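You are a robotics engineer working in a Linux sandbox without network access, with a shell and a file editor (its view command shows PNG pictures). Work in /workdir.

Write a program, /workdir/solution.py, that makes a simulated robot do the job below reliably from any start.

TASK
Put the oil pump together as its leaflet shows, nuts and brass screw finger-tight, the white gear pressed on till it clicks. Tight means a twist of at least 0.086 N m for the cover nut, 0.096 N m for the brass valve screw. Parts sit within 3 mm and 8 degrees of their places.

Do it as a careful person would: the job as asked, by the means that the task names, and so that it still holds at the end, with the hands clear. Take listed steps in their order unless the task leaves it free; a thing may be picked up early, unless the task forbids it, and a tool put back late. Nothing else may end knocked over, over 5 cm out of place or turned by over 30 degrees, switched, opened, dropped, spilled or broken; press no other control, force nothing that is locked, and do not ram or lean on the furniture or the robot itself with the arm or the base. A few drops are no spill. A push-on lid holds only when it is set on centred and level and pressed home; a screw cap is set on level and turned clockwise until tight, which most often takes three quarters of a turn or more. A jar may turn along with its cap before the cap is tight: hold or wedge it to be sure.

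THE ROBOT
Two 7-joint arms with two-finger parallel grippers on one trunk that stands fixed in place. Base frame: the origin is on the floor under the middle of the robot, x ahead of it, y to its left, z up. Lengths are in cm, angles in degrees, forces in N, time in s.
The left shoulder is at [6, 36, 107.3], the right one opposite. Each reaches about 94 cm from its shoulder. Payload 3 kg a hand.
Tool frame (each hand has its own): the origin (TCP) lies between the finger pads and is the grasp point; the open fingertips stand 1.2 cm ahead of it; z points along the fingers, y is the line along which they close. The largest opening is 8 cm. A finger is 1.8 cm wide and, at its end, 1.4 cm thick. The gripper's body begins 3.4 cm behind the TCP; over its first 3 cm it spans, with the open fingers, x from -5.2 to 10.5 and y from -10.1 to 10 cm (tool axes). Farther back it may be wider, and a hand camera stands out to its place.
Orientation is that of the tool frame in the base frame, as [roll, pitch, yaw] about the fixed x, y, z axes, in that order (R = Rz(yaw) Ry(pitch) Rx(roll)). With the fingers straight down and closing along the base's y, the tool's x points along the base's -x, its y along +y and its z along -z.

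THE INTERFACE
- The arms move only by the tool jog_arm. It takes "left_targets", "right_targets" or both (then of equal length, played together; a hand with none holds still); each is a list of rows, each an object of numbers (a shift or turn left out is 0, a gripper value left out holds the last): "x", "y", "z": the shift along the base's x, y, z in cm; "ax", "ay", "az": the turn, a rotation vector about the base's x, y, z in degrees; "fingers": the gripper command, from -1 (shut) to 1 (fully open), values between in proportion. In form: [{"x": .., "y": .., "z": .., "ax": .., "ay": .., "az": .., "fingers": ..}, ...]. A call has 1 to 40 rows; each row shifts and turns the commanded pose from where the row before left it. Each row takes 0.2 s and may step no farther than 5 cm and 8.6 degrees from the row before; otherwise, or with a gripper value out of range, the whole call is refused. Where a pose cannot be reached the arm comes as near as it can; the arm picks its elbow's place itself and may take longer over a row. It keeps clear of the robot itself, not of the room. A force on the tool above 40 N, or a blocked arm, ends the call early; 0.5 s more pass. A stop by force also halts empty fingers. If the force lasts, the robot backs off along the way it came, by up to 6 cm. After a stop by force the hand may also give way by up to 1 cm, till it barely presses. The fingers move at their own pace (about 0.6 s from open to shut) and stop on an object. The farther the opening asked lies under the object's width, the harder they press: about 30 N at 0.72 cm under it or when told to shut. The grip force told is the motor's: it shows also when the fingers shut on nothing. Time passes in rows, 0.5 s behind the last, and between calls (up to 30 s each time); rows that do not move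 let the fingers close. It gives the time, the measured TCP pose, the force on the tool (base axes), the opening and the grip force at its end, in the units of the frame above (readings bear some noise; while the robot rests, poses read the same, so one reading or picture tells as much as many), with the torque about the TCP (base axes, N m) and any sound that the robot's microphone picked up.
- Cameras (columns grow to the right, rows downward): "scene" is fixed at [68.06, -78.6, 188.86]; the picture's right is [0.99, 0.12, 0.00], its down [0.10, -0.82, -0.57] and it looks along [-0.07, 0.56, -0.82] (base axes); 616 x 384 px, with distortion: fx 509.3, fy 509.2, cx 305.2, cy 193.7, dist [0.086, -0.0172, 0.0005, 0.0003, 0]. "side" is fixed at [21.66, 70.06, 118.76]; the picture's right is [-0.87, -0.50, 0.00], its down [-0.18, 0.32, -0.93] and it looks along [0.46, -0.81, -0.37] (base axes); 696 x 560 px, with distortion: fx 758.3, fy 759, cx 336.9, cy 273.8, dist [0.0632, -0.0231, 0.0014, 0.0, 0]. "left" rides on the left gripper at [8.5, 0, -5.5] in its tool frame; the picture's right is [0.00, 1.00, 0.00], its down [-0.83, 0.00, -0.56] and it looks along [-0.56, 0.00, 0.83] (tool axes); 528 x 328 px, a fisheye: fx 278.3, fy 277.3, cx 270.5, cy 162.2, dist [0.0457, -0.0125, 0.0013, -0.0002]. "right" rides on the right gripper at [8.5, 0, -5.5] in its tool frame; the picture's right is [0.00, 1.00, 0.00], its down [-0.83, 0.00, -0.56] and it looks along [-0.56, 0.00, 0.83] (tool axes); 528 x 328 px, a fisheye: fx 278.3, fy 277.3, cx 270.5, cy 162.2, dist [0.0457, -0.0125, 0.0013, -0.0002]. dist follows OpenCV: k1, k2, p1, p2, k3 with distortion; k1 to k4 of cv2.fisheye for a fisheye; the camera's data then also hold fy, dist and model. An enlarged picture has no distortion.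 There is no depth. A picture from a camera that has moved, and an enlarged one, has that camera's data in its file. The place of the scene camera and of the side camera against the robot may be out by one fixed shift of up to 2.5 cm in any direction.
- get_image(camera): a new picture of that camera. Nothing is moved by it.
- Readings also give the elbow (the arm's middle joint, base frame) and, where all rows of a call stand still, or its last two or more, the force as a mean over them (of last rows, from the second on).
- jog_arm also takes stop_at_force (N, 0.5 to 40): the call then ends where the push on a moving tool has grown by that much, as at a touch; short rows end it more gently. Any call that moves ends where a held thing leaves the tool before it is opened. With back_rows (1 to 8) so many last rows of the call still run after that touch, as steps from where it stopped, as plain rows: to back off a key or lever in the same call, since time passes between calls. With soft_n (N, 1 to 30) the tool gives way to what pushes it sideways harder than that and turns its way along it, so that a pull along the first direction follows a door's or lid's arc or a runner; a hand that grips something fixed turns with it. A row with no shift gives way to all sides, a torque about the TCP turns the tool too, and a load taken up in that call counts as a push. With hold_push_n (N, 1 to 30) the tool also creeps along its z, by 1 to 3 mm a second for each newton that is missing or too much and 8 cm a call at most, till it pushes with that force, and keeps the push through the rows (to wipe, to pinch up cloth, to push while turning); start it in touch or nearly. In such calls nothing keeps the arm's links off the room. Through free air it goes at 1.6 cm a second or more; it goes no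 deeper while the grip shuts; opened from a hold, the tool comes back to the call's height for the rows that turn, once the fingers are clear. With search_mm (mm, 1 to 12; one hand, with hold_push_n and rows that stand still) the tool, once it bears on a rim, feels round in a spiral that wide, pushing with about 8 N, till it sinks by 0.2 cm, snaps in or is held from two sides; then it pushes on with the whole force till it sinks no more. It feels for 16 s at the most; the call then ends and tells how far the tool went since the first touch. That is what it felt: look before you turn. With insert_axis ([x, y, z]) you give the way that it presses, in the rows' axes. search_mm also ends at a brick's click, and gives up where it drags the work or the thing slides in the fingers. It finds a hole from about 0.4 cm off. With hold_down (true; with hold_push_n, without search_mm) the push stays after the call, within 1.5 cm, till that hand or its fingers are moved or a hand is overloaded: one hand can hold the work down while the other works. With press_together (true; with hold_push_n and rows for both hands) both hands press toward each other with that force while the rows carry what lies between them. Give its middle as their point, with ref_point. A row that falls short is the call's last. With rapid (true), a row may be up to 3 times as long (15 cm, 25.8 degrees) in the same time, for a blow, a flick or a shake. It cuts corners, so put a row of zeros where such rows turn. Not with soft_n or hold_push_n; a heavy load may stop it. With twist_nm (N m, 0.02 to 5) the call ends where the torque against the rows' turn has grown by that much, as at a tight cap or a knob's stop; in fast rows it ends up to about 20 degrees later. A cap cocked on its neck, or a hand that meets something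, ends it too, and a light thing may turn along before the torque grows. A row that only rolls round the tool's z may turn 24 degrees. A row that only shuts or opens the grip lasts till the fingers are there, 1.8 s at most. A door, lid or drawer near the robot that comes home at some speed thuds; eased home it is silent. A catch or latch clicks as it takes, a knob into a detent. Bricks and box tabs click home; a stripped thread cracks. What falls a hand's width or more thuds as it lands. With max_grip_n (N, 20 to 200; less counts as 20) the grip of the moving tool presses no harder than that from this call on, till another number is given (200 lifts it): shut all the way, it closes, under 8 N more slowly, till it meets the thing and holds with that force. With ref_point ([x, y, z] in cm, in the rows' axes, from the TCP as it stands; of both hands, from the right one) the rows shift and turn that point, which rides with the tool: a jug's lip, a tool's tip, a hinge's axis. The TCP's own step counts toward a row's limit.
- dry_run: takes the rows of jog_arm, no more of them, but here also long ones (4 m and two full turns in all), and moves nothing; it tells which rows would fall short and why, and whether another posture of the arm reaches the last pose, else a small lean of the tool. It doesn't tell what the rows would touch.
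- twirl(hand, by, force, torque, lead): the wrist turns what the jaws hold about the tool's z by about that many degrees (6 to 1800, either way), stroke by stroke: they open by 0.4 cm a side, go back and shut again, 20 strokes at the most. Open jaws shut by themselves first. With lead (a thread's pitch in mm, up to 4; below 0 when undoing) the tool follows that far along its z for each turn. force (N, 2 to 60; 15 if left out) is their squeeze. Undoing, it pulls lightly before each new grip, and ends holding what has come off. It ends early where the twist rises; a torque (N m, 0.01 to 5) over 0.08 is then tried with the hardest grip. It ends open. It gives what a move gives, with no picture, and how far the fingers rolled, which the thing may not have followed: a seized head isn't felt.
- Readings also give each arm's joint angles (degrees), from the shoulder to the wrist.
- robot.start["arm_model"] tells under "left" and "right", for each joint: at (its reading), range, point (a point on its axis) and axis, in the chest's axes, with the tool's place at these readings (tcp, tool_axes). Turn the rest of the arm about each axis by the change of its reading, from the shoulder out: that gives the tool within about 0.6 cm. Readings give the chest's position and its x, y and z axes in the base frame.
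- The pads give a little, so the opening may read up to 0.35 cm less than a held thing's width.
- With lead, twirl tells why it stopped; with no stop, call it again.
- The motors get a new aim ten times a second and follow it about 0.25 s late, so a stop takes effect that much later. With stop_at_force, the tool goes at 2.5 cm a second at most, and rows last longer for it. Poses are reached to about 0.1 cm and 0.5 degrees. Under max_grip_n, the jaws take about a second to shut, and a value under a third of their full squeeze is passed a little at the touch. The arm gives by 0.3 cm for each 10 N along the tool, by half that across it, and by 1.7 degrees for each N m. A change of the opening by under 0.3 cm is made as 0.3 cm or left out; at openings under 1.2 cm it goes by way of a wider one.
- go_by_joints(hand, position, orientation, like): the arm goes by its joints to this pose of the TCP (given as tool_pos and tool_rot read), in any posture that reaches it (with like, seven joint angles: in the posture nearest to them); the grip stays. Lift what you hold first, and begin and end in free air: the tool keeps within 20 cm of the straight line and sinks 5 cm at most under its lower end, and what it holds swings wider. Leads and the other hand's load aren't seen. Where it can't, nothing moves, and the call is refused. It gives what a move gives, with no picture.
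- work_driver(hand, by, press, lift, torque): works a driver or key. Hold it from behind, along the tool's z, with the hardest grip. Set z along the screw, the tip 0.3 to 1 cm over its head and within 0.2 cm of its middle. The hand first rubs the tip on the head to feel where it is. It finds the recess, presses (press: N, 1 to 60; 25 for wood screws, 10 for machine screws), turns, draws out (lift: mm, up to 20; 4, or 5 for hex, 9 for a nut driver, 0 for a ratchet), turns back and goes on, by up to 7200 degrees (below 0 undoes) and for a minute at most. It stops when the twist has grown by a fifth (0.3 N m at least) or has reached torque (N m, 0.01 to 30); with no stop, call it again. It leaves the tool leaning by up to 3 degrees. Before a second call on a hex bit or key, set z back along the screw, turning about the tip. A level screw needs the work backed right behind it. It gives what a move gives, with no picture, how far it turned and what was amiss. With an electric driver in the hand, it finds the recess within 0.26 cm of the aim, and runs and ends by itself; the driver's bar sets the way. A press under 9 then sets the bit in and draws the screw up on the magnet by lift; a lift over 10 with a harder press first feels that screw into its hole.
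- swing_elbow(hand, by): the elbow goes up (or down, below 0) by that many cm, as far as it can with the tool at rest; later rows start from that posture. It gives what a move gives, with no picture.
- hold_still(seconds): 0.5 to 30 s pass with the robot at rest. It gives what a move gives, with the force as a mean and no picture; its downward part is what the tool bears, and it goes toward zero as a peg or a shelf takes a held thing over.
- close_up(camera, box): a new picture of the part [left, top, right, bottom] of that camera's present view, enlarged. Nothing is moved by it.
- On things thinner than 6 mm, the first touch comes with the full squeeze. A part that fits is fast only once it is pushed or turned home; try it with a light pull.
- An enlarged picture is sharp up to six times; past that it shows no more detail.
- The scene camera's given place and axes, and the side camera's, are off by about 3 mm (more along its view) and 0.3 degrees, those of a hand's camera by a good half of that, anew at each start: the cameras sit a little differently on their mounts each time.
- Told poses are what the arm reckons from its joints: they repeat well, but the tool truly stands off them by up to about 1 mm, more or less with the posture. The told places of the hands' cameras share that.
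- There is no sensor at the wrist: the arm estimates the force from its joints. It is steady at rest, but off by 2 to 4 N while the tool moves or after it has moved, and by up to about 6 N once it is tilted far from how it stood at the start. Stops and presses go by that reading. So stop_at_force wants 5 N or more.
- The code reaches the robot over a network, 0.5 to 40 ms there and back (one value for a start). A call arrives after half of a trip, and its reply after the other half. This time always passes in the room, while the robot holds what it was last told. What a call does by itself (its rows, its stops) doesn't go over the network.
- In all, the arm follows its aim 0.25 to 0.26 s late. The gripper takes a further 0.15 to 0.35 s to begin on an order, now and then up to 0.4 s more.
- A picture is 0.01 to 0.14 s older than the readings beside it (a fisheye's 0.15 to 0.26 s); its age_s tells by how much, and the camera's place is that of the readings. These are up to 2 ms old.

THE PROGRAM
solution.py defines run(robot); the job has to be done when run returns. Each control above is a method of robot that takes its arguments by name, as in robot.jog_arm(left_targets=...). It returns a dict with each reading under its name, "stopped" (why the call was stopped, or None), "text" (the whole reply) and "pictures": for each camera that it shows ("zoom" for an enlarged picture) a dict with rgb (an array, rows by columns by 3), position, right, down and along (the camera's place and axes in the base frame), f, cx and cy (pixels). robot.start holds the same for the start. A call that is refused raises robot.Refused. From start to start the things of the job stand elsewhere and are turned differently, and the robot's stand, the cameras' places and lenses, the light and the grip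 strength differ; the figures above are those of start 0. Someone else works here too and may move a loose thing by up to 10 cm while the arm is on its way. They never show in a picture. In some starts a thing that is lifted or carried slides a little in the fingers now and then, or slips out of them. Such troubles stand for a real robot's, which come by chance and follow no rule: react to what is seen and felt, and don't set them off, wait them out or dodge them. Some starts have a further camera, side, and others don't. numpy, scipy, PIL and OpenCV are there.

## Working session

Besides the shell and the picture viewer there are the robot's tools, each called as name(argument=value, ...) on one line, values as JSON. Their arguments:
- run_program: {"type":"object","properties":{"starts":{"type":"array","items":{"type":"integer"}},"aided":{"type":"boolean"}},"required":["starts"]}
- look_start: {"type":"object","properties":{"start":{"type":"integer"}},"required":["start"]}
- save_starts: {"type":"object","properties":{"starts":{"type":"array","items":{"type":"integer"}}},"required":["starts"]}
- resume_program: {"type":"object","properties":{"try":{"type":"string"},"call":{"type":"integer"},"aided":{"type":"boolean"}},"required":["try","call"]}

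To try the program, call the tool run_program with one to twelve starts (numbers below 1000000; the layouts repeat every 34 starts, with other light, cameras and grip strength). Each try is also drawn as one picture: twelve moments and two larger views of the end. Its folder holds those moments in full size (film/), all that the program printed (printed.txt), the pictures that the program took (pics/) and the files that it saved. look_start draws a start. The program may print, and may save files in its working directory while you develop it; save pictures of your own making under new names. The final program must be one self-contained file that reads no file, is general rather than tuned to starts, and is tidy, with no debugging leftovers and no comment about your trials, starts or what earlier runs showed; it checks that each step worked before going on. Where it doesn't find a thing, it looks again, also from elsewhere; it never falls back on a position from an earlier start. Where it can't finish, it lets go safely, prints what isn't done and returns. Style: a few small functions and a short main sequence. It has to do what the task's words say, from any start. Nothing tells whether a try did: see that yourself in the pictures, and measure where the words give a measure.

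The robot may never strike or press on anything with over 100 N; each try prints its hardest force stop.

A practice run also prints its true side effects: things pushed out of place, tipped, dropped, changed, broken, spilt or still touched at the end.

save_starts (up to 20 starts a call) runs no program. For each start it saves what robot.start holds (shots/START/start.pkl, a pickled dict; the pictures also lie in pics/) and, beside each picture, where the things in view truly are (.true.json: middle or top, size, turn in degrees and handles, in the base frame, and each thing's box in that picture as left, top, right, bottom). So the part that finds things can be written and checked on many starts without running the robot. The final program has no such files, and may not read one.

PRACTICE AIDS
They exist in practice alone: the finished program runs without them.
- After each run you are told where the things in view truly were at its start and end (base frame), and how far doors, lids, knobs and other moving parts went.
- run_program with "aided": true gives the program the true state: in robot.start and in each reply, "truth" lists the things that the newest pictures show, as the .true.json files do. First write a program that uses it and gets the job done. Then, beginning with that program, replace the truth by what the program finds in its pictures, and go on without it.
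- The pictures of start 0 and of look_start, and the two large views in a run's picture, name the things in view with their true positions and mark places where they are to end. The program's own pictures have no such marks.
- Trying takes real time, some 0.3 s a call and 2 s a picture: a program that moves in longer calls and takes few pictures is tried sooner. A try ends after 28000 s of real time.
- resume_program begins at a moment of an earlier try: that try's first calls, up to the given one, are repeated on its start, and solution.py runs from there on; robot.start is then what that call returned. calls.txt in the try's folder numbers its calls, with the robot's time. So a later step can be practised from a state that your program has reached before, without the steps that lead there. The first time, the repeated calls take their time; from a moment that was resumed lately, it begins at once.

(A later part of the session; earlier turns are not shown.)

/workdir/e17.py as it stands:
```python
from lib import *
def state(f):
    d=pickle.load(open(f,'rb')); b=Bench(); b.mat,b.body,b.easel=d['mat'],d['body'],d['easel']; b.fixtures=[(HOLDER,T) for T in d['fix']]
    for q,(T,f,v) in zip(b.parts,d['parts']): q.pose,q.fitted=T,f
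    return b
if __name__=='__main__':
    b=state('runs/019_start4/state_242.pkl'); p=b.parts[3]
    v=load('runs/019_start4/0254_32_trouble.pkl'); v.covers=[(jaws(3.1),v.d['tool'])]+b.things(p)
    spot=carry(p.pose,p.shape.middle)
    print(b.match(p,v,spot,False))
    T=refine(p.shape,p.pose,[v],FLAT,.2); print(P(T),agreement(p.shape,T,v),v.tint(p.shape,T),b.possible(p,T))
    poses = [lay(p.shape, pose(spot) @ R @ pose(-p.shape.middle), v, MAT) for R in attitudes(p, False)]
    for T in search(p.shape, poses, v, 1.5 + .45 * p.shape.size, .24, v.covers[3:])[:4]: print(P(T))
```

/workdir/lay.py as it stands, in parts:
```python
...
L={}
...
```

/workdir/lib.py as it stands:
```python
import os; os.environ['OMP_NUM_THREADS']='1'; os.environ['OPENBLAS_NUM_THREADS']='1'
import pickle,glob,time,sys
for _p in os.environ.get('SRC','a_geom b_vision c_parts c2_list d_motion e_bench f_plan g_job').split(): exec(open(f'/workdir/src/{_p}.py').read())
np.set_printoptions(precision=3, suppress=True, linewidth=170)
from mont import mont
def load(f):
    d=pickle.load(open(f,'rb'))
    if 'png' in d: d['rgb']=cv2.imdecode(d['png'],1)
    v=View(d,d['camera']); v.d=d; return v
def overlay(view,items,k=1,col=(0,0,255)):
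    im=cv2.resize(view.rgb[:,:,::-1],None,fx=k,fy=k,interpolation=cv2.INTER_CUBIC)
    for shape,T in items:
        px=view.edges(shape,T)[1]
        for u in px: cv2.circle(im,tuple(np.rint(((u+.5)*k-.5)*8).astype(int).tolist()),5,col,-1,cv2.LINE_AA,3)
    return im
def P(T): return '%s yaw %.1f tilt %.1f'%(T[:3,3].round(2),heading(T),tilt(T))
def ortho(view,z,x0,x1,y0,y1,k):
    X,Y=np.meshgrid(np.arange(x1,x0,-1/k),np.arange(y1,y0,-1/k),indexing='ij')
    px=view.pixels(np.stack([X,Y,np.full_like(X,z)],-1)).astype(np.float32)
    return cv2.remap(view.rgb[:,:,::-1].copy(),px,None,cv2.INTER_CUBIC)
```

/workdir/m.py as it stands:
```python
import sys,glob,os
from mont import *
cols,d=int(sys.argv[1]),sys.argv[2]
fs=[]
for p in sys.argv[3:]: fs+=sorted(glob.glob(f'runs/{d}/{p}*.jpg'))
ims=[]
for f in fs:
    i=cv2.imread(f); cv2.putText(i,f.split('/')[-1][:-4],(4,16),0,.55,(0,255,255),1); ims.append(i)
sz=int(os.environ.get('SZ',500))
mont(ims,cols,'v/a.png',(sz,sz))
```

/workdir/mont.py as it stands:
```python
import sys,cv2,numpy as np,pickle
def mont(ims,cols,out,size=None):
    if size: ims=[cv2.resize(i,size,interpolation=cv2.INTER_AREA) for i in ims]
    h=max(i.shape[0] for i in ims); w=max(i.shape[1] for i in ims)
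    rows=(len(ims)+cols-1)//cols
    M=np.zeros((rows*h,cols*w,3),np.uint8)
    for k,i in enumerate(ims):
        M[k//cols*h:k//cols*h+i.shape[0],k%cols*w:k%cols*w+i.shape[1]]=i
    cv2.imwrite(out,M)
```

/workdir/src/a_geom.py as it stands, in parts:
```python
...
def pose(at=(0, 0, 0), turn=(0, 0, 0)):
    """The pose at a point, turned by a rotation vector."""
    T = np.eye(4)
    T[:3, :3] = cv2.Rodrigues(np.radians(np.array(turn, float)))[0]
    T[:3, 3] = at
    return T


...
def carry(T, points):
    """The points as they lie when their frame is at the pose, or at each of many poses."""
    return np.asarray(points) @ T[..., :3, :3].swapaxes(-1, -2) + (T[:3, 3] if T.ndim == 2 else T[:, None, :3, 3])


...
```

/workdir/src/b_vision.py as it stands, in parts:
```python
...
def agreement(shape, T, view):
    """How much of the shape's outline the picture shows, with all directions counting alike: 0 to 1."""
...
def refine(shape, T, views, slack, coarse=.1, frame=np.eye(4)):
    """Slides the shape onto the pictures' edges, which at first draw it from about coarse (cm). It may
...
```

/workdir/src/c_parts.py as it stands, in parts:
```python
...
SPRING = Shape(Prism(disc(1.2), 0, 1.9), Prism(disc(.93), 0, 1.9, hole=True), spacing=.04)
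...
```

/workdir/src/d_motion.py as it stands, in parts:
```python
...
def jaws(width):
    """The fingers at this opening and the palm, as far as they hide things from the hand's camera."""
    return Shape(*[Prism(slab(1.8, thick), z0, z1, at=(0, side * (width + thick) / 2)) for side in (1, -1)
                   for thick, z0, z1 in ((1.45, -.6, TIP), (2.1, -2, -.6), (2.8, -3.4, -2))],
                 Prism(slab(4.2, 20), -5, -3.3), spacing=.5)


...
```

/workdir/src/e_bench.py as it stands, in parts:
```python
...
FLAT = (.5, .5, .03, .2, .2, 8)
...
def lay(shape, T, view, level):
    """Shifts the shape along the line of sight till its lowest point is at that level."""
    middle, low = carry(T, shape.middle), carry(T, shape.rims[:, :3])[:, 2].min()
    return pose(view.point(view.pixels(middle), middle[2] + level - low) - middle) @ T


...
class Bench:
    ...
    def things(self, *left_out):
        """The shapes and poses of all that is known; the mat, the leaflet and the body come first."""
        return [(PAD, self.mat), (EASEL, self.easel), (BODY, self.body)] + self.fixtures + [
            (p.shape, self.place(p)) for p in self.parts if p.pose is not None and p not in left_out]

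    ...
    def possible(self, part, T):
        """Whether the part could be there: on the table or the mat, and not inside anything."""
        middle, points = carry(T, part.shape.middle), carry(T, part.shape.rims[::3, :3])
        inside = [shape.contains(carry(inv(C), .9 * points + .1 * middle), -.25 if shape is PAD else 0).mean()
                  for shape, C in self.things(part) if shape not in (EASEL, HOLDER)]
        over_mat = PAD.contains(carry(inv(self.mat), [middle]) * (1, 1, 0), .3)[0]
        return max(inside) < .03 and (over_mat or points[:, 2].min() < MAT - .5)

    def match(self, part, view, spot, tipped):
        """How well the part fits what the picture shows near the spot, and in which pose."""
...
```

View /workdir/start0/pics/000_scene.png

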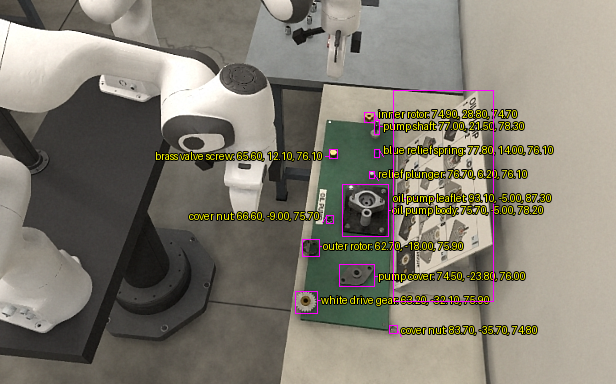

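```bash
cd /workdir && python3 -c "
import lay
for t in lay.L[4]: print({k:t[k] for k in t if k in ('name','centre','yaw','tilt','size','foot_top_z')})
"; grep -n "spring" runs/019_start4/log.txt | cut -c1-200; ls runs/019_start4/*.jpg | head -30; SZ=520 python3 m.py 3 020_start4 1257 1264 1269
```

```text
{'name': 'outer rotor', 'centre': [66.4, 5.3, 75.9], 'size': [4.2, 4.2, 1.4], 'yaw': -62.0, 'tilt': 0, 'foot_top_z': [75.2, 76.6]}
{'name': 'inner rotor', 'centre': [59.2, 12.2, 75.9], 'size': [2.8, 2.8, 1.4], 'yaw': -126.0, 'tilt': 0, 'foot_top_z': [75.2, 76.6]}
{'name': 'pump shaft', 'centre': [72.0, 16.5, 78.3], 'size': [1.2, 1.2, 6.2], 'yaw': -90.0, 'tilt': 0, 'foot_top_z': [75.2, 81.4]}
{'name': 'pump cover', 'centre': [69.7, -31.2, 76.0], 'size': [5.5, 9.3, 1.7], 'yaw': -145.0, 'tilt': 0, 'foot_top_z': [75.2, 76.9]}
{'name': 'relief plunger', 'centre': [67.2, 19.6, 76.1], 'size': [1.2, 1.2, 1.8], 'yaw': -19.0, 'tilt': 0, 'foot_top_z': [75.2, 77.0]}
{'name': 'blue relief spring', 'centre': [78.2, 15.3, 74.9], 'size': [1.2, 1.2, 1.9], 'yaw': -25.0, 'tilt': 0, 'foot_top_z': [74.0, 75.9]}
{'name': 'cover nut', 'centre': [67.9, -23.2, 75.7], 'size': [1.7, 1.7, 1.1], 'yaw': -91.0, 'tilt': 0, 'foot_top_z': [75.2, 76.3]}
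{'name': 'cover nut', 'centre': [61.8, -37.8, 75.7], 'size': [1.7, 1.7, 1.1], 'yaw': 151.0, 'tilt': 0, 'foot_top_z': [75.2, 76.3]}
{'name': 'white drive gear', 'centre': [60.2, -9.4, 75.9], 'size': [5.0, 5.0, 1.4], 'yaw': 24.0, 'tilt': 0, 'foot_top_z': [75.2, 76.6]}
{'name': 'brass valve screw', 'centre': [72.9, 22.4, 74.9], 'size': [2.2, 1.9, 1.9], 'yaw': -126.0, 'tilt': 0, 'foot_top_z': [74.0, 75.9]}
{'name': 'oil pump body', 'centre': [70.7, -10.0, 78.2], 'size': [14.6, 11.2, 6.1], 'yaw': -90.0, 'tilt': 0, 'foot_top_z': [75.2, 81.3]}
{'name': 'oil pump leaflet', 'centre': [88.1, -10.0, 87.3], 'size': [42.0, 19.3, 26.5], 'yaw': -90.0, 'tilt': 0, 'foot_top_z': [74.0, 100.5]}
14:#88 t69 r68   found relief spring [78.   15.24 74.  ] h0.4 t0.0 0.58
runs/019_start4/0018_1_wide.jpg
runs/019_start4/0088_10_found.jpg
runs/019_start4/0088_11_found.jpg
runs/019_start4/0088_2_found.jpg
runs/019_start4/0088_3_found.jpg
runs/019_start4/0088_4_found.jpg
runs/019_start4/0088_5_found.jpg
runs/019_start4/0088_6_found.jpg
runs/019_start4/0088_7_found.jpg
runs/019_start4/0088_8_found.jpg
runs/019_start4/0088_9_found.jpg
runs/019_start4/0100_12_inspect.jpg
runs/019_start4/0108_13_grasp.jpg
runs/019_start4/0118_14_watch.jpg
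runs/019_start4/0123_15_watch.jpg
runs/019_start4/0128_16_watch.jpg
runs/019_start4/0133_17_watch.jpg
runs/019_start4/0141_18_measure.jpg
runs/019_start4/0148_19_inspect.jpg
runs/019_start4/0159_20_grasp.jpg
runs/019_start4/0170_21_watch.jpg
runs/019_start4/0175_22_watch.jpg
runs/019_start4/0183_23_measure.jpg
runs/019_start4/0195_24_inspect.jpg
runs/019_start4/0203_25_grasp.jpg
runs/019_start4/0214_26_watch.jpg
runs/019_start4/0219_27_watch.jpg
runs/019_start4/0224_28_watch.jpg
runs/019_start4/0229_29_watch.jpg
runs/019_start4/0234_30_watch.jpg
```

View /workdir/v/a.png

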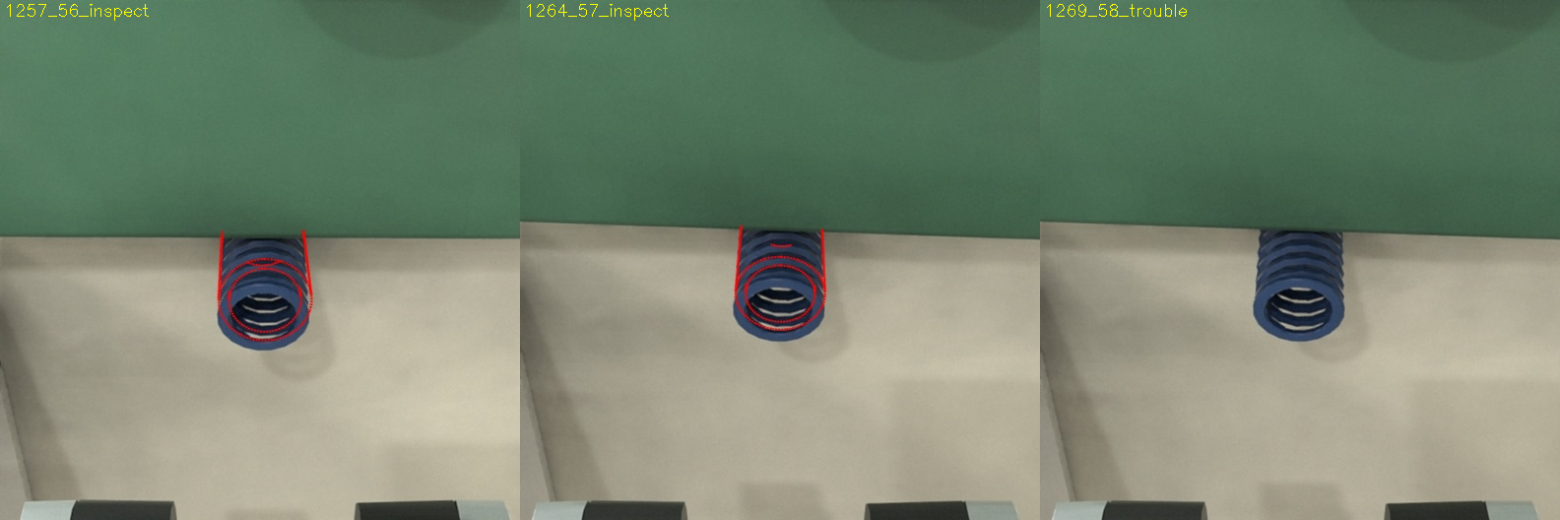

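```bash
cd /workdir && grep -n "strokes\|TIGHT\|measure cover nut" runs/020_start4/log.txt | cut -c1-170; sed -n 60,85p runs/020_start4/moves.txt | cut -c1-230
cat > e19.py <<'E'
from lib import *
from e17 import state
b=state('runs/020_start4/state_1250.pkl'); p=b.parts[8]
for f in ('1257_56_inspect','1264_57_inspect'):
    v=load(f'runs/020_start4/{f}.pkl'); v.covers=[(jaws(1.9),v.d['tool'])]+b.things(p)
    for x in np.arange(77.7,78.7,.1):
        T=refine(SPRING,pose((x,15.24,74)),[v],FLAT,.15); print('%.1f'%x,P(T),'%.2f'%agreement(SPRING,T,v),b.possible(p,T))
    print(b.match(p,v,carry(p.pose,SPRING.middle),False), P(b.mat))
E
python3 e19.py
```

```text
32:#383 t490 r206   strokes right [-0.   0.   1.5] y0 l0 (np.int64(30), np.int64(-30))
33:#386 t492 r207   measure cover nut [-3.6   0.    5.59] h10.0 t0.0 > [-3.6   0.    5.66] h9.4 t0.0 0.67 body [0.028 0.025 0.006] 0.0
34:#391 t498 r209   measure cover nut [-3.6   0.    5.66] h9.4 t0.0 > [-3.6   0.    5.65] h9.5 t0.0 0.66 body [-0.011 -0.003 -0.002] 0.1
35:#449 t572 r264   measure cover nut [-3.6   0.    5.54] h59.9 t0.0 > [-3.6   0.    5.53] h59.5 t0.0 0.67 body [-0.039 -0.04   0.001] 0.0
36:#504 t642 r322   measure cover nut [-3.6  0.   5.4] h60.0 t0.0 > [-3.6  0.   5.4] h58.5 t0.0 0.67 body [-0.001  0.017  0.001] 0.0
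37:#559 t714 r377   measure cover nut [-3.6   0.    5.27] h60.0 t0.0 > [-3.6   0.    5.27] h59.0 t0.0 0.66 body [-0.052  0.008  0.002] -0.1
38:#614 t787 r427   measure cover nut [-3.6   0.    5.14] h60.1 t0.0 > [-3.6   0.    5.14] h59.9 t0.0 0.66 body [-0.005  0.003  0.   ] -0.3
39:#669 t858 r483   measure cover nut [-3.6   0.    5.01] h60.3 t0.0 > [-3.6  0.   5. ] h59.3 t0.0 0.69 body [-0.028  0.01  -0.004] -0.2
40:#724 t931 r539   measure cover nut [-3.6   0.    4.92] h60.2 t0.0 > [-3.6   0.    4.88] h59.4 t0.0 0.64 body [-0.007 -0.03  -0.002] -0.4
41:#732 t942 r547   TIGHT [-3.6   0.    4.92] h0.4 t0.0 1.25 1.34 [-0.07, -0.35, 0.25]
42:#735 t945 r549   measure cover nut [-3.6   0.    4.92] h0.4 t0.0 > [-3.6  0.   4.9] h14.5 t0.0 0.69 body [ 0.043 -0.004  0.007] -0.2
52:#779 t1000 r575   strokes right [-0.   0.   1.5] y0 l0 (np.int64(30), np.int64(-30))
53:#784 t1005 r577   measure cover nut [3.6  0.   5.59] h20.0 t0.0 > [3.6  0.   5.64] h20.1 t0.0 0.64 body [-0.026  0.02  -0.004] -0.3
54:#786 t1006 r578   measure cover nut [3.6  0.   5.64] h20.1 t0.0 > [3.6  0.   5.63] h19.9 t0.0 0.64 body [ 0.015 -0.001 -0.037] -0.2
55:#841 t1078 r617   measure cover nut [3.6  0.   5.52] h60.2 t0.0 > [3.6  0.   5.51] h59.8 t0.0 0.65 body [ 0.071 -0.015 -0.002] -0.3
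56:#896 t1152 r660   measure cover nut [3.6  0.   5.38] h60.3 t0.0 > [3.6  0.   5.39] h59.8 t0.0 0.65 body [ 0.024 -0.001  0.001] -0.4
57:#951 t1223 r706   measure cover nut [3.6  0.   5.27] h60.4 t0.0 > [3.6  0.   5.26] h60.5 t0.0 0.64 body [ 0.023  0.028 -0.003] -0.5
58:#1006 t1294 r752   measure cover nut [3.6  0.   5.14] h60.5 t0.0 > [3.6  0.   5.14] h60.9 t0.0 0.64 body [ 0.001 -0.014 -0.004] -0.5
59:#1059 t1364 r801   measure cover nut [3.6  0.   5.01] h60.5 t0.0 > [3.6  0.   5.01] h60.4 t0.0 0.59 body [0.048 0.016 0.002] -0.9
60:#1114 t1435 r856   measure cover nut [3.6  0.   4.92] h60.9 t0.0 > [3.6  0.   4.88] h61.0 t0.0 0.59 body [ 0.044 -0.007 -0.001] -0.9
61:#1122 t1446 r862   TIGHT [3.6  0.   4.92] h0.9 t0.0 1.25 1.41 [-0.3, 0.05, 0.17]
62:#1125 t1449 r864   measure cover nut [3.6  0.   4.92] h0.9 t0.0 > [3.6  0.   4.87] h-4.6 t0.0 0.55 body [ 0.014  0.016 -0.   ] -0.7
#311 t396.9 jog_arm r 3 {} [70.72, -9.22, 85.25] [179.4, -4.3, -167.4] F [-0.4, -0.3, -1.1] T [0.06, -0.05, -0.01] w 2.3 [16.0, 44.0, 7.8, 85.5, -5.0, 55.0, 12.3] []
#312 t398.1 jog_arm r 3 {} [70.72, -9.24, 85.31] [179.3, -4.3, -168.0] F [-1.0, -0.1, -1.0] T [0.11, -0.2, 0.05] w 2.3 [16.0, 43.9, 7.7, 85.6, -4.8, 54.9, 12.7] []
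#314 t399.6 jog_arm r 3 {} [70.69, -9.16, 85.23] [179.7, -4.5, -168.0] F [-0.6, -0.6, -0.9] T [0.01, 0.03, -0.06] w 2.3 [16.3, 44.1, 7.5, 85.4, -5.1, 55.3, 13.0] []
#315 t400.7 jog_arm r 3 {} [70.67, -9.24, 85.27] [179.1, -4.7, -168.0] F [-1.4, -2.2, -1.4] T [0.21, -0.14, -0.12] w 2.3 [15.9, 44.1, 7.9, 85.2, -4.6, 55.5, 12.5] []
#316 t401.9 jog_arm r 3 {} [70.71, -9.12, 85.25] [179.3, -4.3, -167.5] F [0.4, -1.0, -1.0] T [0.04, 0.04, -0.07] w 2.3 [16.0, 44.0, 7.8, 85.5, -4.9, 54.9, 12.4] []
#317 t403.0 jog_arm r 3 {} [70.68, -9.23, 85.22] [179.5, -4.9, -168.0] F [-1.9, -0.6, -1.0] T [-0.01, -0.13, -0.16] w 2.3 [16.1, 44.3, 7.7, 84.8, -4.9, 56.0, 12.8] []
#319 t404.5 jog_arm r 3 {} [70.82, -9.23, 85.28] [179.3, -4.3, -168.0] F [-2.5, 0.1, -1.1] T [-0.16, -0.24, 0.0] w 2.3 [16.0, 44.1, 7.7, 85.3, -4.8, 55.0, 12.7] []
#320 t405.6 jog_arm r 3 {} [70.82, -9.22, 85.25] [179.3, -4.3, -167.5] F [-2.2, -0.3, -1.3] T [-0.08, -0.2, 0.0] w 2.3 [16.0, 44.1, 7.8, 85.3, -4.9, 55.0, 12.3] []
#321 t406.8 jog_arm r 3 {} [70.78, -9.12, 85.29] [179.4, -4.6, -167.9] F [-0.8, -0.1, -1.1] T [-0.01, -0.08, 0.07] w 2.3 [16.2, 44.3, 7.7, 84.8, -4.9, 55.7, 12.7] []
#322 t407.9 jog_arm r 3 {} [70.77, -9.12, 85.27] [179.4, -4.6, -167.9] F [-0.9, -0.2, -1.3] T [0.0, -0.1, 0.08] w 2.3 [16.2, 44.4, 7.7, 84.8, -4.9, 55.7, 12.7] []
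#323 t415.7 jog_arm r 37 {'stop_at_force': 6} [70.79, -9.18, 81.41] [179.5, -4.6, -167.8] F [-1.6, -0.3, -0.7] T [-0.09, -0.22, 0.18] w 2.27 [16.4, 48.1, 7.3, 84.3, -5.3, 52.5, 12.8] ["stopped in row 36 (right hand): the force on 
#324 t417.2 jog_arm r 5 {'stop_at_force': 6} [70.78, -9.17, 81.41] [179.5, -4.6, -167.8] F [-1.4, -0.3, -0.7] T [-0.1, -0.16, 0.18] w 2.27 [16.4, 48.1, 7.3, 84.3, -5.2, 52.5, 12.8] ["stopped in row 5 (right hand): the force on the
#325 t418.7 jog_arm r 1 {} [70.78, -9.18, 81.41] [179.5, -4.6, -167.8] F [-1.1, -0.1, -0.8] T [-0.1, -0.15, 0.18] w 2.98 [16.4, 48.1, 7.3, 84.3, -5.2, 52.5, 12.8] []
#326 t420.4 jog_arm r 6 {} [70.77, -9.17, 84.39] [179.5, -4.6, -167.9] F [-2.0, 0.5, -0.2] T [-0.15, -0.25, 0.0] w 2.98 [16.3, 45.1, 7.5, 84.8, -4.9, 55.0, 12.7] []
#328 t422.5 jog_arm r 1 {} [70.77, -9.17, 84.39] [179.5, -4.6, -167.8] F [-2.0, 0.5, -0.2] T [-0.16, -0.28, 0.01] w 1.98 [16.3, 45.1, 7.5, 84.8, -4.9, 54.9, 12.7] []
#329 t423.7 jog_arm r 3 {} [70.78, -9.17, 85.03] [179.5, -4.6, -167.9] F [-1.3, 0.2, -1.5] T [-0.14, -0.25, 0.04] w 1.98 [16.2, 44.5, 7.6, 84.8, -4.9, 55.5, 12.6] []
#330 t427.8 jog_arm r 18 {} [61.71, -37.77, 80.7] [180.0, -0.1, 151.1] F [-1.4, 1.3, 1.2] T [-0.29, -0.12, 0.04] w 1.98 [2.2, 27.4, -3.7, 125.0, 3.8, 27.8, 24.4] []
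#332 t429.2 jog_arm r 3 {} [61.71, -37.77, 80.7] [180.0, -0.1, 151.6] F [-0.9, 1.3, 0.8] T [-0.27, -0.08, 0.03] w 1.98 [2.1, 27.4, -3.7, 125.0, 3.7, 27.8, 24.0] []
#333 t430.4 jog_arm r 3 {} [61.71, -37.77, 80.7] [180.0, -0.1, 151.6] F [-1.0, 1.3, 0.8] T [-0.29, -0.07, 0.03] w 1.98 [2.1, 27.4, -3.7, 125.0, 3.7, 27.8, 24.0] []
#334 t431.5 jog_arm r 3 {} [61.71, -37.77, 80.7] [180.0, -0.1, 152.1] F [-0.6, 1.4, -0.4] T [-0.33, -0.09, 0.0] w 1.98 [2.0, 27.3, -3.6, 125.0, 3.6, 27.8, 23.6] []
#335 t432.7 jog_arm r 3 {} [61.72, -37.67, 80.7] [-180.0, -0.1, 151.6] F [-0.7, 0.6, 0.5] T [-0.28, 0.01, 0.07] w 1.98 [2.2, 27.4, -3.6, 125.0, 3.7, 27.8, 24.1] []
#336 t435.8 jog_arm r 13 {'stop_at_force': 8} [61.67, -37.79, 76.76] [-180.0, -0.1, 151.6] F [-2.5, 0.0, -0.7] T [-0.2, -0.28, 0.14] w 1.98 [1.7, 32.8, -3.1, 123.7, 4.3, 23.6, 23.5] []
#338 t437.1 jog_arm r 3 {} [61.79, -37.71, 76.74] [-179.9, -0.6, 151.6] F [-2.6, 0.9, -0.1] T [-0.22, -0.34, 0.1] w 1.98 [1.6, 33.1, -3.0, 123.1, 4.4, 24.5, 23.5] []
#339 t438.2 jog_arm r 3 {} [61.68, -37.82, 76.65] [-180.0, -0.1, 151.6] F [-1.1, 0.3, 0.0] T [-0.05, -0.15, -0.02] w 1.98 [1.7, 33.0, -3.1, 123.6, 4.3, 23.5, 23.5] []
#340 t439.3 jog_arm r 3 {} [61.71, -37.69, 76.78] [-179.9, -0.6, 151.6] F [-1.6, -1.5, -0.8] T [0.05, -0.26, 0.0] w 1.98 [1.6, 33.0, -3.0, 123.3, 4.4, 24.4, 23.5] []
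#341 t440.5 jog_arm r 3 {} [61.72, -37.69, 76.67] [-179.9, -0.6, 151.6] F [-1.4, -1.7, -1.0] T [0.09, -0.26, 0.03] w 1.98 [1.6, 33.1, -3.0, 123.2, 4.4, 24.3, 23.5] []
77.7 [77.91 15.28 73.99] yaw 0.5 tilt 0.1 0.38 True
77.8 [78.   15.26 73.97] yaw 2.5 tilt 0.0 0.48 True
77.9 [78.   15.26 73.97] yaw 2.6 tilt 0.0 0.49 True
78.0 [78.   15.26 73.97] yaw 2.9 tilt 0.0 0.50 True
78.1 [78.   15.26 73.97] yaw 3.3 tilt 0.0 0.50 True
78.2 [78.01 15.26 73.97] yaw 3.0 tilt 0.0 0.49 True
78.3 [78.01 15.26 73.97] yaw 3.3 tilt 0.0 0.49 True
78.4 [78.01 15.25 73.97] yaw 3.3 tilt 0.0 0.48 True
78.5 [78.09 15.26 73.96] yaw 2.5 tilt 0.1 0.47 True
78.6 [78.21 15.25 73.98] yaw 0.7 tilt 0.0 0.67 True
(np.float64(0.4848605040363149), array([[ 0.998, -0.06 ,  0.   , 78.004],
       [ 0.06 ,  0.998,  0.001, 15.259],
       [-0.   , -0.001,  1.   , 73.97 ],
       [ 0.   ,  0.   ,  0.   ,  1.   ]])) [67.32 -9.96 75.19] yaw 0.1 tilt 0.1
77.7 [77.76 15.28 74.  ] yaw -0.1 tilt 0.0 0.41 True
77.8 [77.97 15.24 73.97] yaw 1.8 tilt 0.1 0.42 True
77.9 [78.01 15.25 73.97] yaw 1.6 tilt 0.1 0.50 True
78.0 [78.01 15.25 73.96] yaw 1.5 tilt 0.1 0.50 True
78.1 [78.01 15.25 73.96] yaw 1.5 tilt 0.1 0.50 True
78.2 [78.01 15.25 73.96] yaw 1.4 tilt 0.1 0.50 True
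78.3 [78.01 15.25 73.97] yaw 1.5 tilt 0.1 0.50 True
78.4 [78.01 15.25 73.96] yaw 1.7 tilt 0.1 0.50 True
78.5 [78.01 15.25 73.96] yaw 1.4 tilt 0.1 0.50 True
78.6 [78.16 15.24 73.97] yaw 0.6 tilt 0.0 0.69 True
(np.float64(0.4801612993476998), array([[ 1.   , -0.025,  0.001, 78.009],
       [ 0.025,  1.   ,  0.   , 15.246],
       [-0.001, -0.   ,  1.   , 73.966],
       [ 0.   ,  0.   ,  0.   ,  1.   ]])) [67.32 -9.96 75.19] yaw 0.1 tilt 0.1
```

```bash
cd /workdir && ls runs/019_start4 | grep -v "jpg\|pkl"; sed -n 328,342p runs/019_start4/calls.txt | cut -c1-300; sed -n 130,150p runs/020_start4/moves.txt | cut -c1-200
```

```text
calls.txt
film
film.png
log.txt
moves.txt
pics
printed.txt
solution.py
#393 t500.2 jog_arm r 3 {} [67.1, -9.2, 83.79] [179.9, -0.2, 159.5] F [-2.4, 0.3, 1.5] T [-0.17, -0.31, 0.07] w 1.95 [23.4, 37.8, 0.3, 99.5, 0.1, 42.7, 44.1] []
#394 t501.3 jog_arm r 3 {} [67.09, -9.2, 83.79] [179.9, -0.2, 159.5] F [-2.5, 0.3, 1.6] T [-0.17, -0.34, 0.06] w 1.95 [23.4, 37.8, 0.3, 99.5, 0.1, 42.7, 44.1] []
#395 t502.5 jog_arm r 3 {} [67.09, -9.12, 83.78] [-179.8, 0.1, 159.4] F [-2.6, -0.2, 1.5] T [-0.07, -0.46, 0.05] w 1.95 [23.7, 37.9, 0.0, 99.5, -0.3, 42.7, 44.6] []
#396 t504.4 jog_arm r 7 {'stop_at_force': 8} [67.06, -9.21, 82.33] [-179.8, 0.1, 159.4] F [-2.3, 0.6, 1.5] T [-0.18, -0.23, -0.09] w 1.95 [23.7, 39.3, 0.0, 99.5, -0.3, 41.3, 44.5] []
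#397 t505.6 jog_arm r 3 {} [67.07, -9.12, 82.35] [179.7, 0.0, 159.9] F [-1.7, 1.5, 0.9] T [-0.29, -0.17, -0.12] w 1.95 [23.4, 39.3, 0.4, 99.6, -0.1, 40.9, 43.8] []
#398 t506.7 jog_arm r 3 {} [67.07, -9.21, 82.35] [-179.8, 0.1, 159.4] F [-1.9, 0.5, 1.2] T [-0.2, -0.16, -0.05] w 1.95 [23.7, 39.3, 0.0, 99.5, -0.3, 41.3, 44.5] []
#399 t507.8 jog_arm r 3 {} [67.05, -9.23, 82.25] [179.7, 0.0, 159.9] F [-1.1, 0.0, 0.7] T [-0.11, -0.11, -0.02] w 1.95 [23.3, 39.3, 0.4, 99.8, -0.1, 40.7, 43.7] []
#400 t509.0 jog_arm r 3 {} [67.16, -9.16, 82.38] [-179.8, 0.1, 159.5] F [-1.8, 0.9, -0.1] T [-0.31, -0.21, -0.04] w 1.95 [23.7, 39.5, 0.0, 99.2, -0.3, 41.5, 44.5] []
#401 t510.1 jog_arm r 1 {'max_grip_n': 200} [67.15, -9.2, 82.38] [-179.8, 0.1, 159.4] F [-2.9, -1.1, 0.0] T [-0.29, -0.24, -0.05] w 1.25 [23.7, 39.4, 0.0, 99.2, -0.3, 41.5, 44.6] []
#402 t511.1 jog_arm r 2 {} [67.14, -9.21, 82.37] [-179.8, 0.1, 150.1] F [-0.2, 0.3, -2.3] T [-0.24, -0.01, 0.06] w 1.25 [25.3, 39.4, -1.8, 99.2, 1.4, 41.5, 52.8] []
#403 t512.5 jog_arm r 1 {} [67.14, -9.21, 82.37] [-179.8, 0.1, 149.6] F [0.0, 0.7, -1.8] T [-0.18, -0.01, 0.04] w 2.05 [25.4, 39.4, -1.9, 99.2, 1.5, 41.5, 53.2] []
#404 t515.0 jog_arm r 10 {} [67.08, -9.15, 82.27] [179.8, 0.1, -149.6] F [-3.5, -0.1, 0.4] T [-0.11, -0.28, 0.13] w 2.05 [14.8, 39.9, 9.8, 99.3, -9.2, 41.5, -1.1] []
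#405 t516.2 jog_arm r 3 {} [67.08, -9.15, 82.26] [-179.8, -0.3, -150.1] F [-2.9, 0.2, 0.4] T [-0.08, -0.31, 0.03] w 2.05 [15.2, 40.0, 9.4, 99.0, -9.4, 42.0, -0.4] []
#406 t517.3 jog_arm r 3 {} [67.05, -9.27, 82.37] [179.8, 0.1, -150.1] F [-2.1, 1.0, -0.5] T [-0.24, -0.2, 0.07] w 2.05 [14.8, 39.7, 9.7, 99.5, -9.1, 41.5, -0.7] []
#407 t518.5 jog_arm r 3 {} [67.07, -9.18, 82.24] [179.9, 0.0, -150.1] F [-2.9, 0.6, -1.6] T [-0.34, -0.29, 0.03] w 2.05 [14.9, 39.9, 9.7, 99.3, -9.2, 41.5, -0.7] []
#408 t519.6 jog_arm r 1 {'max_grip_n': 200} [67.07, -9.19, 82.25] [-179.8, -0.3, -150.1] F [-3.4, -0.3, -0.6] T [-0.26, -0.21, 0.09] w 1.25 [15.2, 40.0, 9.5, 99.0, -9.4, 42.0, -0.4] []
#409 t520.8 jog_arm r 3 {} [67.06, -9.18, 82.24] [180.0, -0.2, -170.2] F [-3.0, -1.1, 1.9] T [-0.2, -0.22, -0.02] w 1.25 [18.4, 39.7, 5.8, 99.2, -5.5, 41.5, 17.2] []
#410 t521.9 jog_arm r 3 {} [67.06, -9.18, 82.23] [-180.0, -0.2, 169.8] F [-1.5, -0.6, -0.1] T [-0.11, -0.11, 0.02] w 1.25 [21.9, 39.5, 2.0, 99.3, -1.8, 41.3, 35.0] []
#411 t523.0 jog_arm r 3 {} [67.07, -9.18, 82.23] [180.0, -0.2, 150.1] F [-0.4, 0.2, 0.4] T [-0.18, -0.02, 0.01] w 1.25 [25.3, 39.5, -1.7, 99.3, 1.9, 41.2, 52.4] []
#412 t524.2 jog_arm r 1 {} [67.07, -9.18, 82.23] [180.0, -0.2, 150.2] F [-0.5, 0.4, 0.4] T [-0.17, -0.04, 0.0] w 2.05 [25.2, 39.5, -1.7, 99.3, 1.9, 41.2, 52.4] []
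#413 t526.7 jog_arm r 10 {} [67.06, -9.12, 82.4] [179.8, -0.1, -150.4] F [-0.7, 1.0, -1.1] T [-0.24, -0.04, -0.03] w 2.05 [15.1, 39.9, 9.5, 99.2, -8.9, 41.8, -0.5] []
```

```bash
cd /workdir && sed -n 395,402p runs/020_start4/calls.txt | cut -c1-260; cat > solution.py <<'E'
import numpy as np
def run(robot):
    f=open('log.txt','w')
    def j(rows,tag=''):
        r=robot.jog_arm(right_targets=rows); print(tag,rows[0],len(rows),r['right_tool_pos'],r['right_tool_rot'],r['right_joint angles'],file=f)
    j([dict(x=4,y=3,z=-4)]*3+[{},{}])
    for k in range(12): j([dict(x=.02),{},{}])
    for k in range(12): j([dict(y=-.03),{},{}])
    for k in range(10): j([dict(az=.1),{},{}])
    for k in range(8): j([dict(ay=.15),{},{}])
    for k in range(10): j([dict(z=.5,x=.02),dict(z=-.5),{},{}],'hop')
    for k in range(10): j([dict(z=-.33),{},{}],'down')
    for k in range(6): j([dict(z=.77),{},{}],'up')
E
```

```text
395 502.5 s jog_arm
396 504.4 s jog_arm
397 505.6 s jog_arm
398 506.7 s jog_arm
399 507.8 s jog_arm
400 509.0 s jog_arm
401 510.1 s jog_arm
402 511.1 s jog_arm
```

run_program(starts=[4])

```text
start 4: the program crashed; ended at 0 s after 1 calls; force stops 0; side effects: none; picture: runs/021_start4/film.png
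truly, at the start (base frame, cm): outer rotor middle [66.4, 5.3, 75.9], turned -62.0 degrees; inner rotor middle [59.2, 12.2, 75.9], turned -126.0 degrees; pump shaft middle [72.0, 16.5, 78.3], turned -90.0 degrees; pump cover middle [69.7, -31.2, 76.0], turned -145.0 degrees; relief plunger middle [67.2, 19.6, 76.1], turned -19.0 degrees; blue relief spring middle [78.2, 15.3, 74.9], turned -25.0 degrees; cover nut middle [67.9, -23.2, 75.7], turned -91.0 degrees; cover nut middle [61.8, -37.8, 75.7], turned 151.0 degrees; white drive gear middle [60.2, -9.4, 75.9], turned 24.0 degrees; brass valve screw middle [72.9, 22.4, 74.9], turned -126.0 degrees; oil pump body middle [70.7, -10.0, 78.2], turned -90.0 degrees; oil pump leaflet middle [88.1, -10.0, 87.3], turned -90.0 degrees
truly, at the end (base frame, cm): outer rotor middle [66.4, 5.3, 75.9], turned -62.0 degrees; inner rotor middle [59.2, 12.2, 75.9], turned -126.0 degrees; pump shaft middle [72.0, 16.5, 78.3], turned -90.0 degrees; pump cover middle [69.7, -31.2, 76.0], turned -145.0 degrees; relief plunger middle [67.2, 19.6, 76.1], turned -19.0 degrees; blue relief spring middle [78.2, 15.3, 74.9], turned -25.0 degrees; cover nut middle [67.9, -23.2, 75.7], turned -91.0 degrees; cover nut middle [61.8, -37.8, 75.7], turned 151.0 degrees; white drive gear middle [60.2, -9.4, 75.9], turned 24.0 degrees; brass valve screw middle [72.9, 22.4, 74.9], turned -126.0 degrees; oil pump body middle [70.7, -10.0, 78.2], turned -90.0 degrees; oil pump leaflet middle [88.1, -10.0, 87.3], turned -90.0 degrees
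Traceback (most recent call last):
  File "solution.py", line 6, in run
    j([dict(x=4,y=3,z=-4)]*3+[{},{}])
    ~^^^^^^^^^^^^^^^^^^^^^^^^^^^^^^^^
  File "solution.py", line 5, in j
    r=robot.jog_arm(right_targets=rows); print(tag,rows[0],len(rows),r['right_tool_pos'],r['right_tool_rot'],r['right_joint angles'],file=f)
Refused: row 1 steps farther than a row can; nothing moved
```

```bash
cd /workdir && sed -i 's/dict(x=4,y=3,z=-4)\]\*3/dict(x=2,y=1.5,z=-2)]*6/' solution.py
```

```text
(no output)
```

run_program(starts=[4])

```text
start 4: the program ran to its end; ended at 82 s after 69 calls; force stops 0; side effects: none; picture: runs/022_start4/film.png
truly, at the start (base frame, cm): outer rotor middle [66.4, 5.3, 75.9], turned -62.0 degrees; inner rotor middle [59.2, 12.2, 75.9], turned -126.0 degrees; pump shaft middle [72.0, 16.5, 78.3], turned -90.0 degrees; pump cover middle [69.7, -31.2, 76.0], turned -145.0 degrees; relief plunger middle [67.2, 19.6, 76.1], turned -19.0 degrees; blue relief spring middle [78.2, 15.3, 74.9], turned -25.0 degrees; cover nut middle [67.9, -23.2, 75.7], turned -91.0 degrees; cover nut middle [61.8, -37.8, 75.7], turned 151.0 degrees; white drive gear middle [60.2, -9.4, 75.9], turned 24.0 degrees; brass valve screw middle [72.9, 22.4, 74.9], turned -126.0 degrees; oil pump body middle [70.7, -10.0, 78.2], turned -90.0 degrees; oil pump leaflet middle [88.1, -10.0, 87.3], turned -90.0 degrees
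truly, at the end (base frame, cm): outer rotor middle [66.4, 5.3, 75.9], turned -62.0 degrees; inner rotor middle [59.2, 12.2, 75.9], turned -126.0 degrees; pump shaft middle [72.0, 16.5, 78.3], turned -90.0 degrees; pump cover middle [69.7, -31.2, 76.0], turned -145.0 degrees; relief plunger middle [67.2, 19.6, 76.1], turned -19.0 degrees; blue relief spring middle [78.2, 15.3, 74.9], turned -25.0 degrees; cover nut middle [67.9, -23.2, 75.7], turned -91.0 degrees; cover nut middle [61.8, -37.8, 75.7], turned 151.0 degrees; white drive gear middle [60.2, -9.4, 75.9], turned 24.0 degrees; brass valve screw middle [72.9, 22.4, 74.9], turned -126.0 degrees; oil pump body middle [70.7, -10.0, 78.2], turned -90.0 degrees; oil pump leaflet middle [88.1, -10.0, 87.3], turned -90.0 degrees
```

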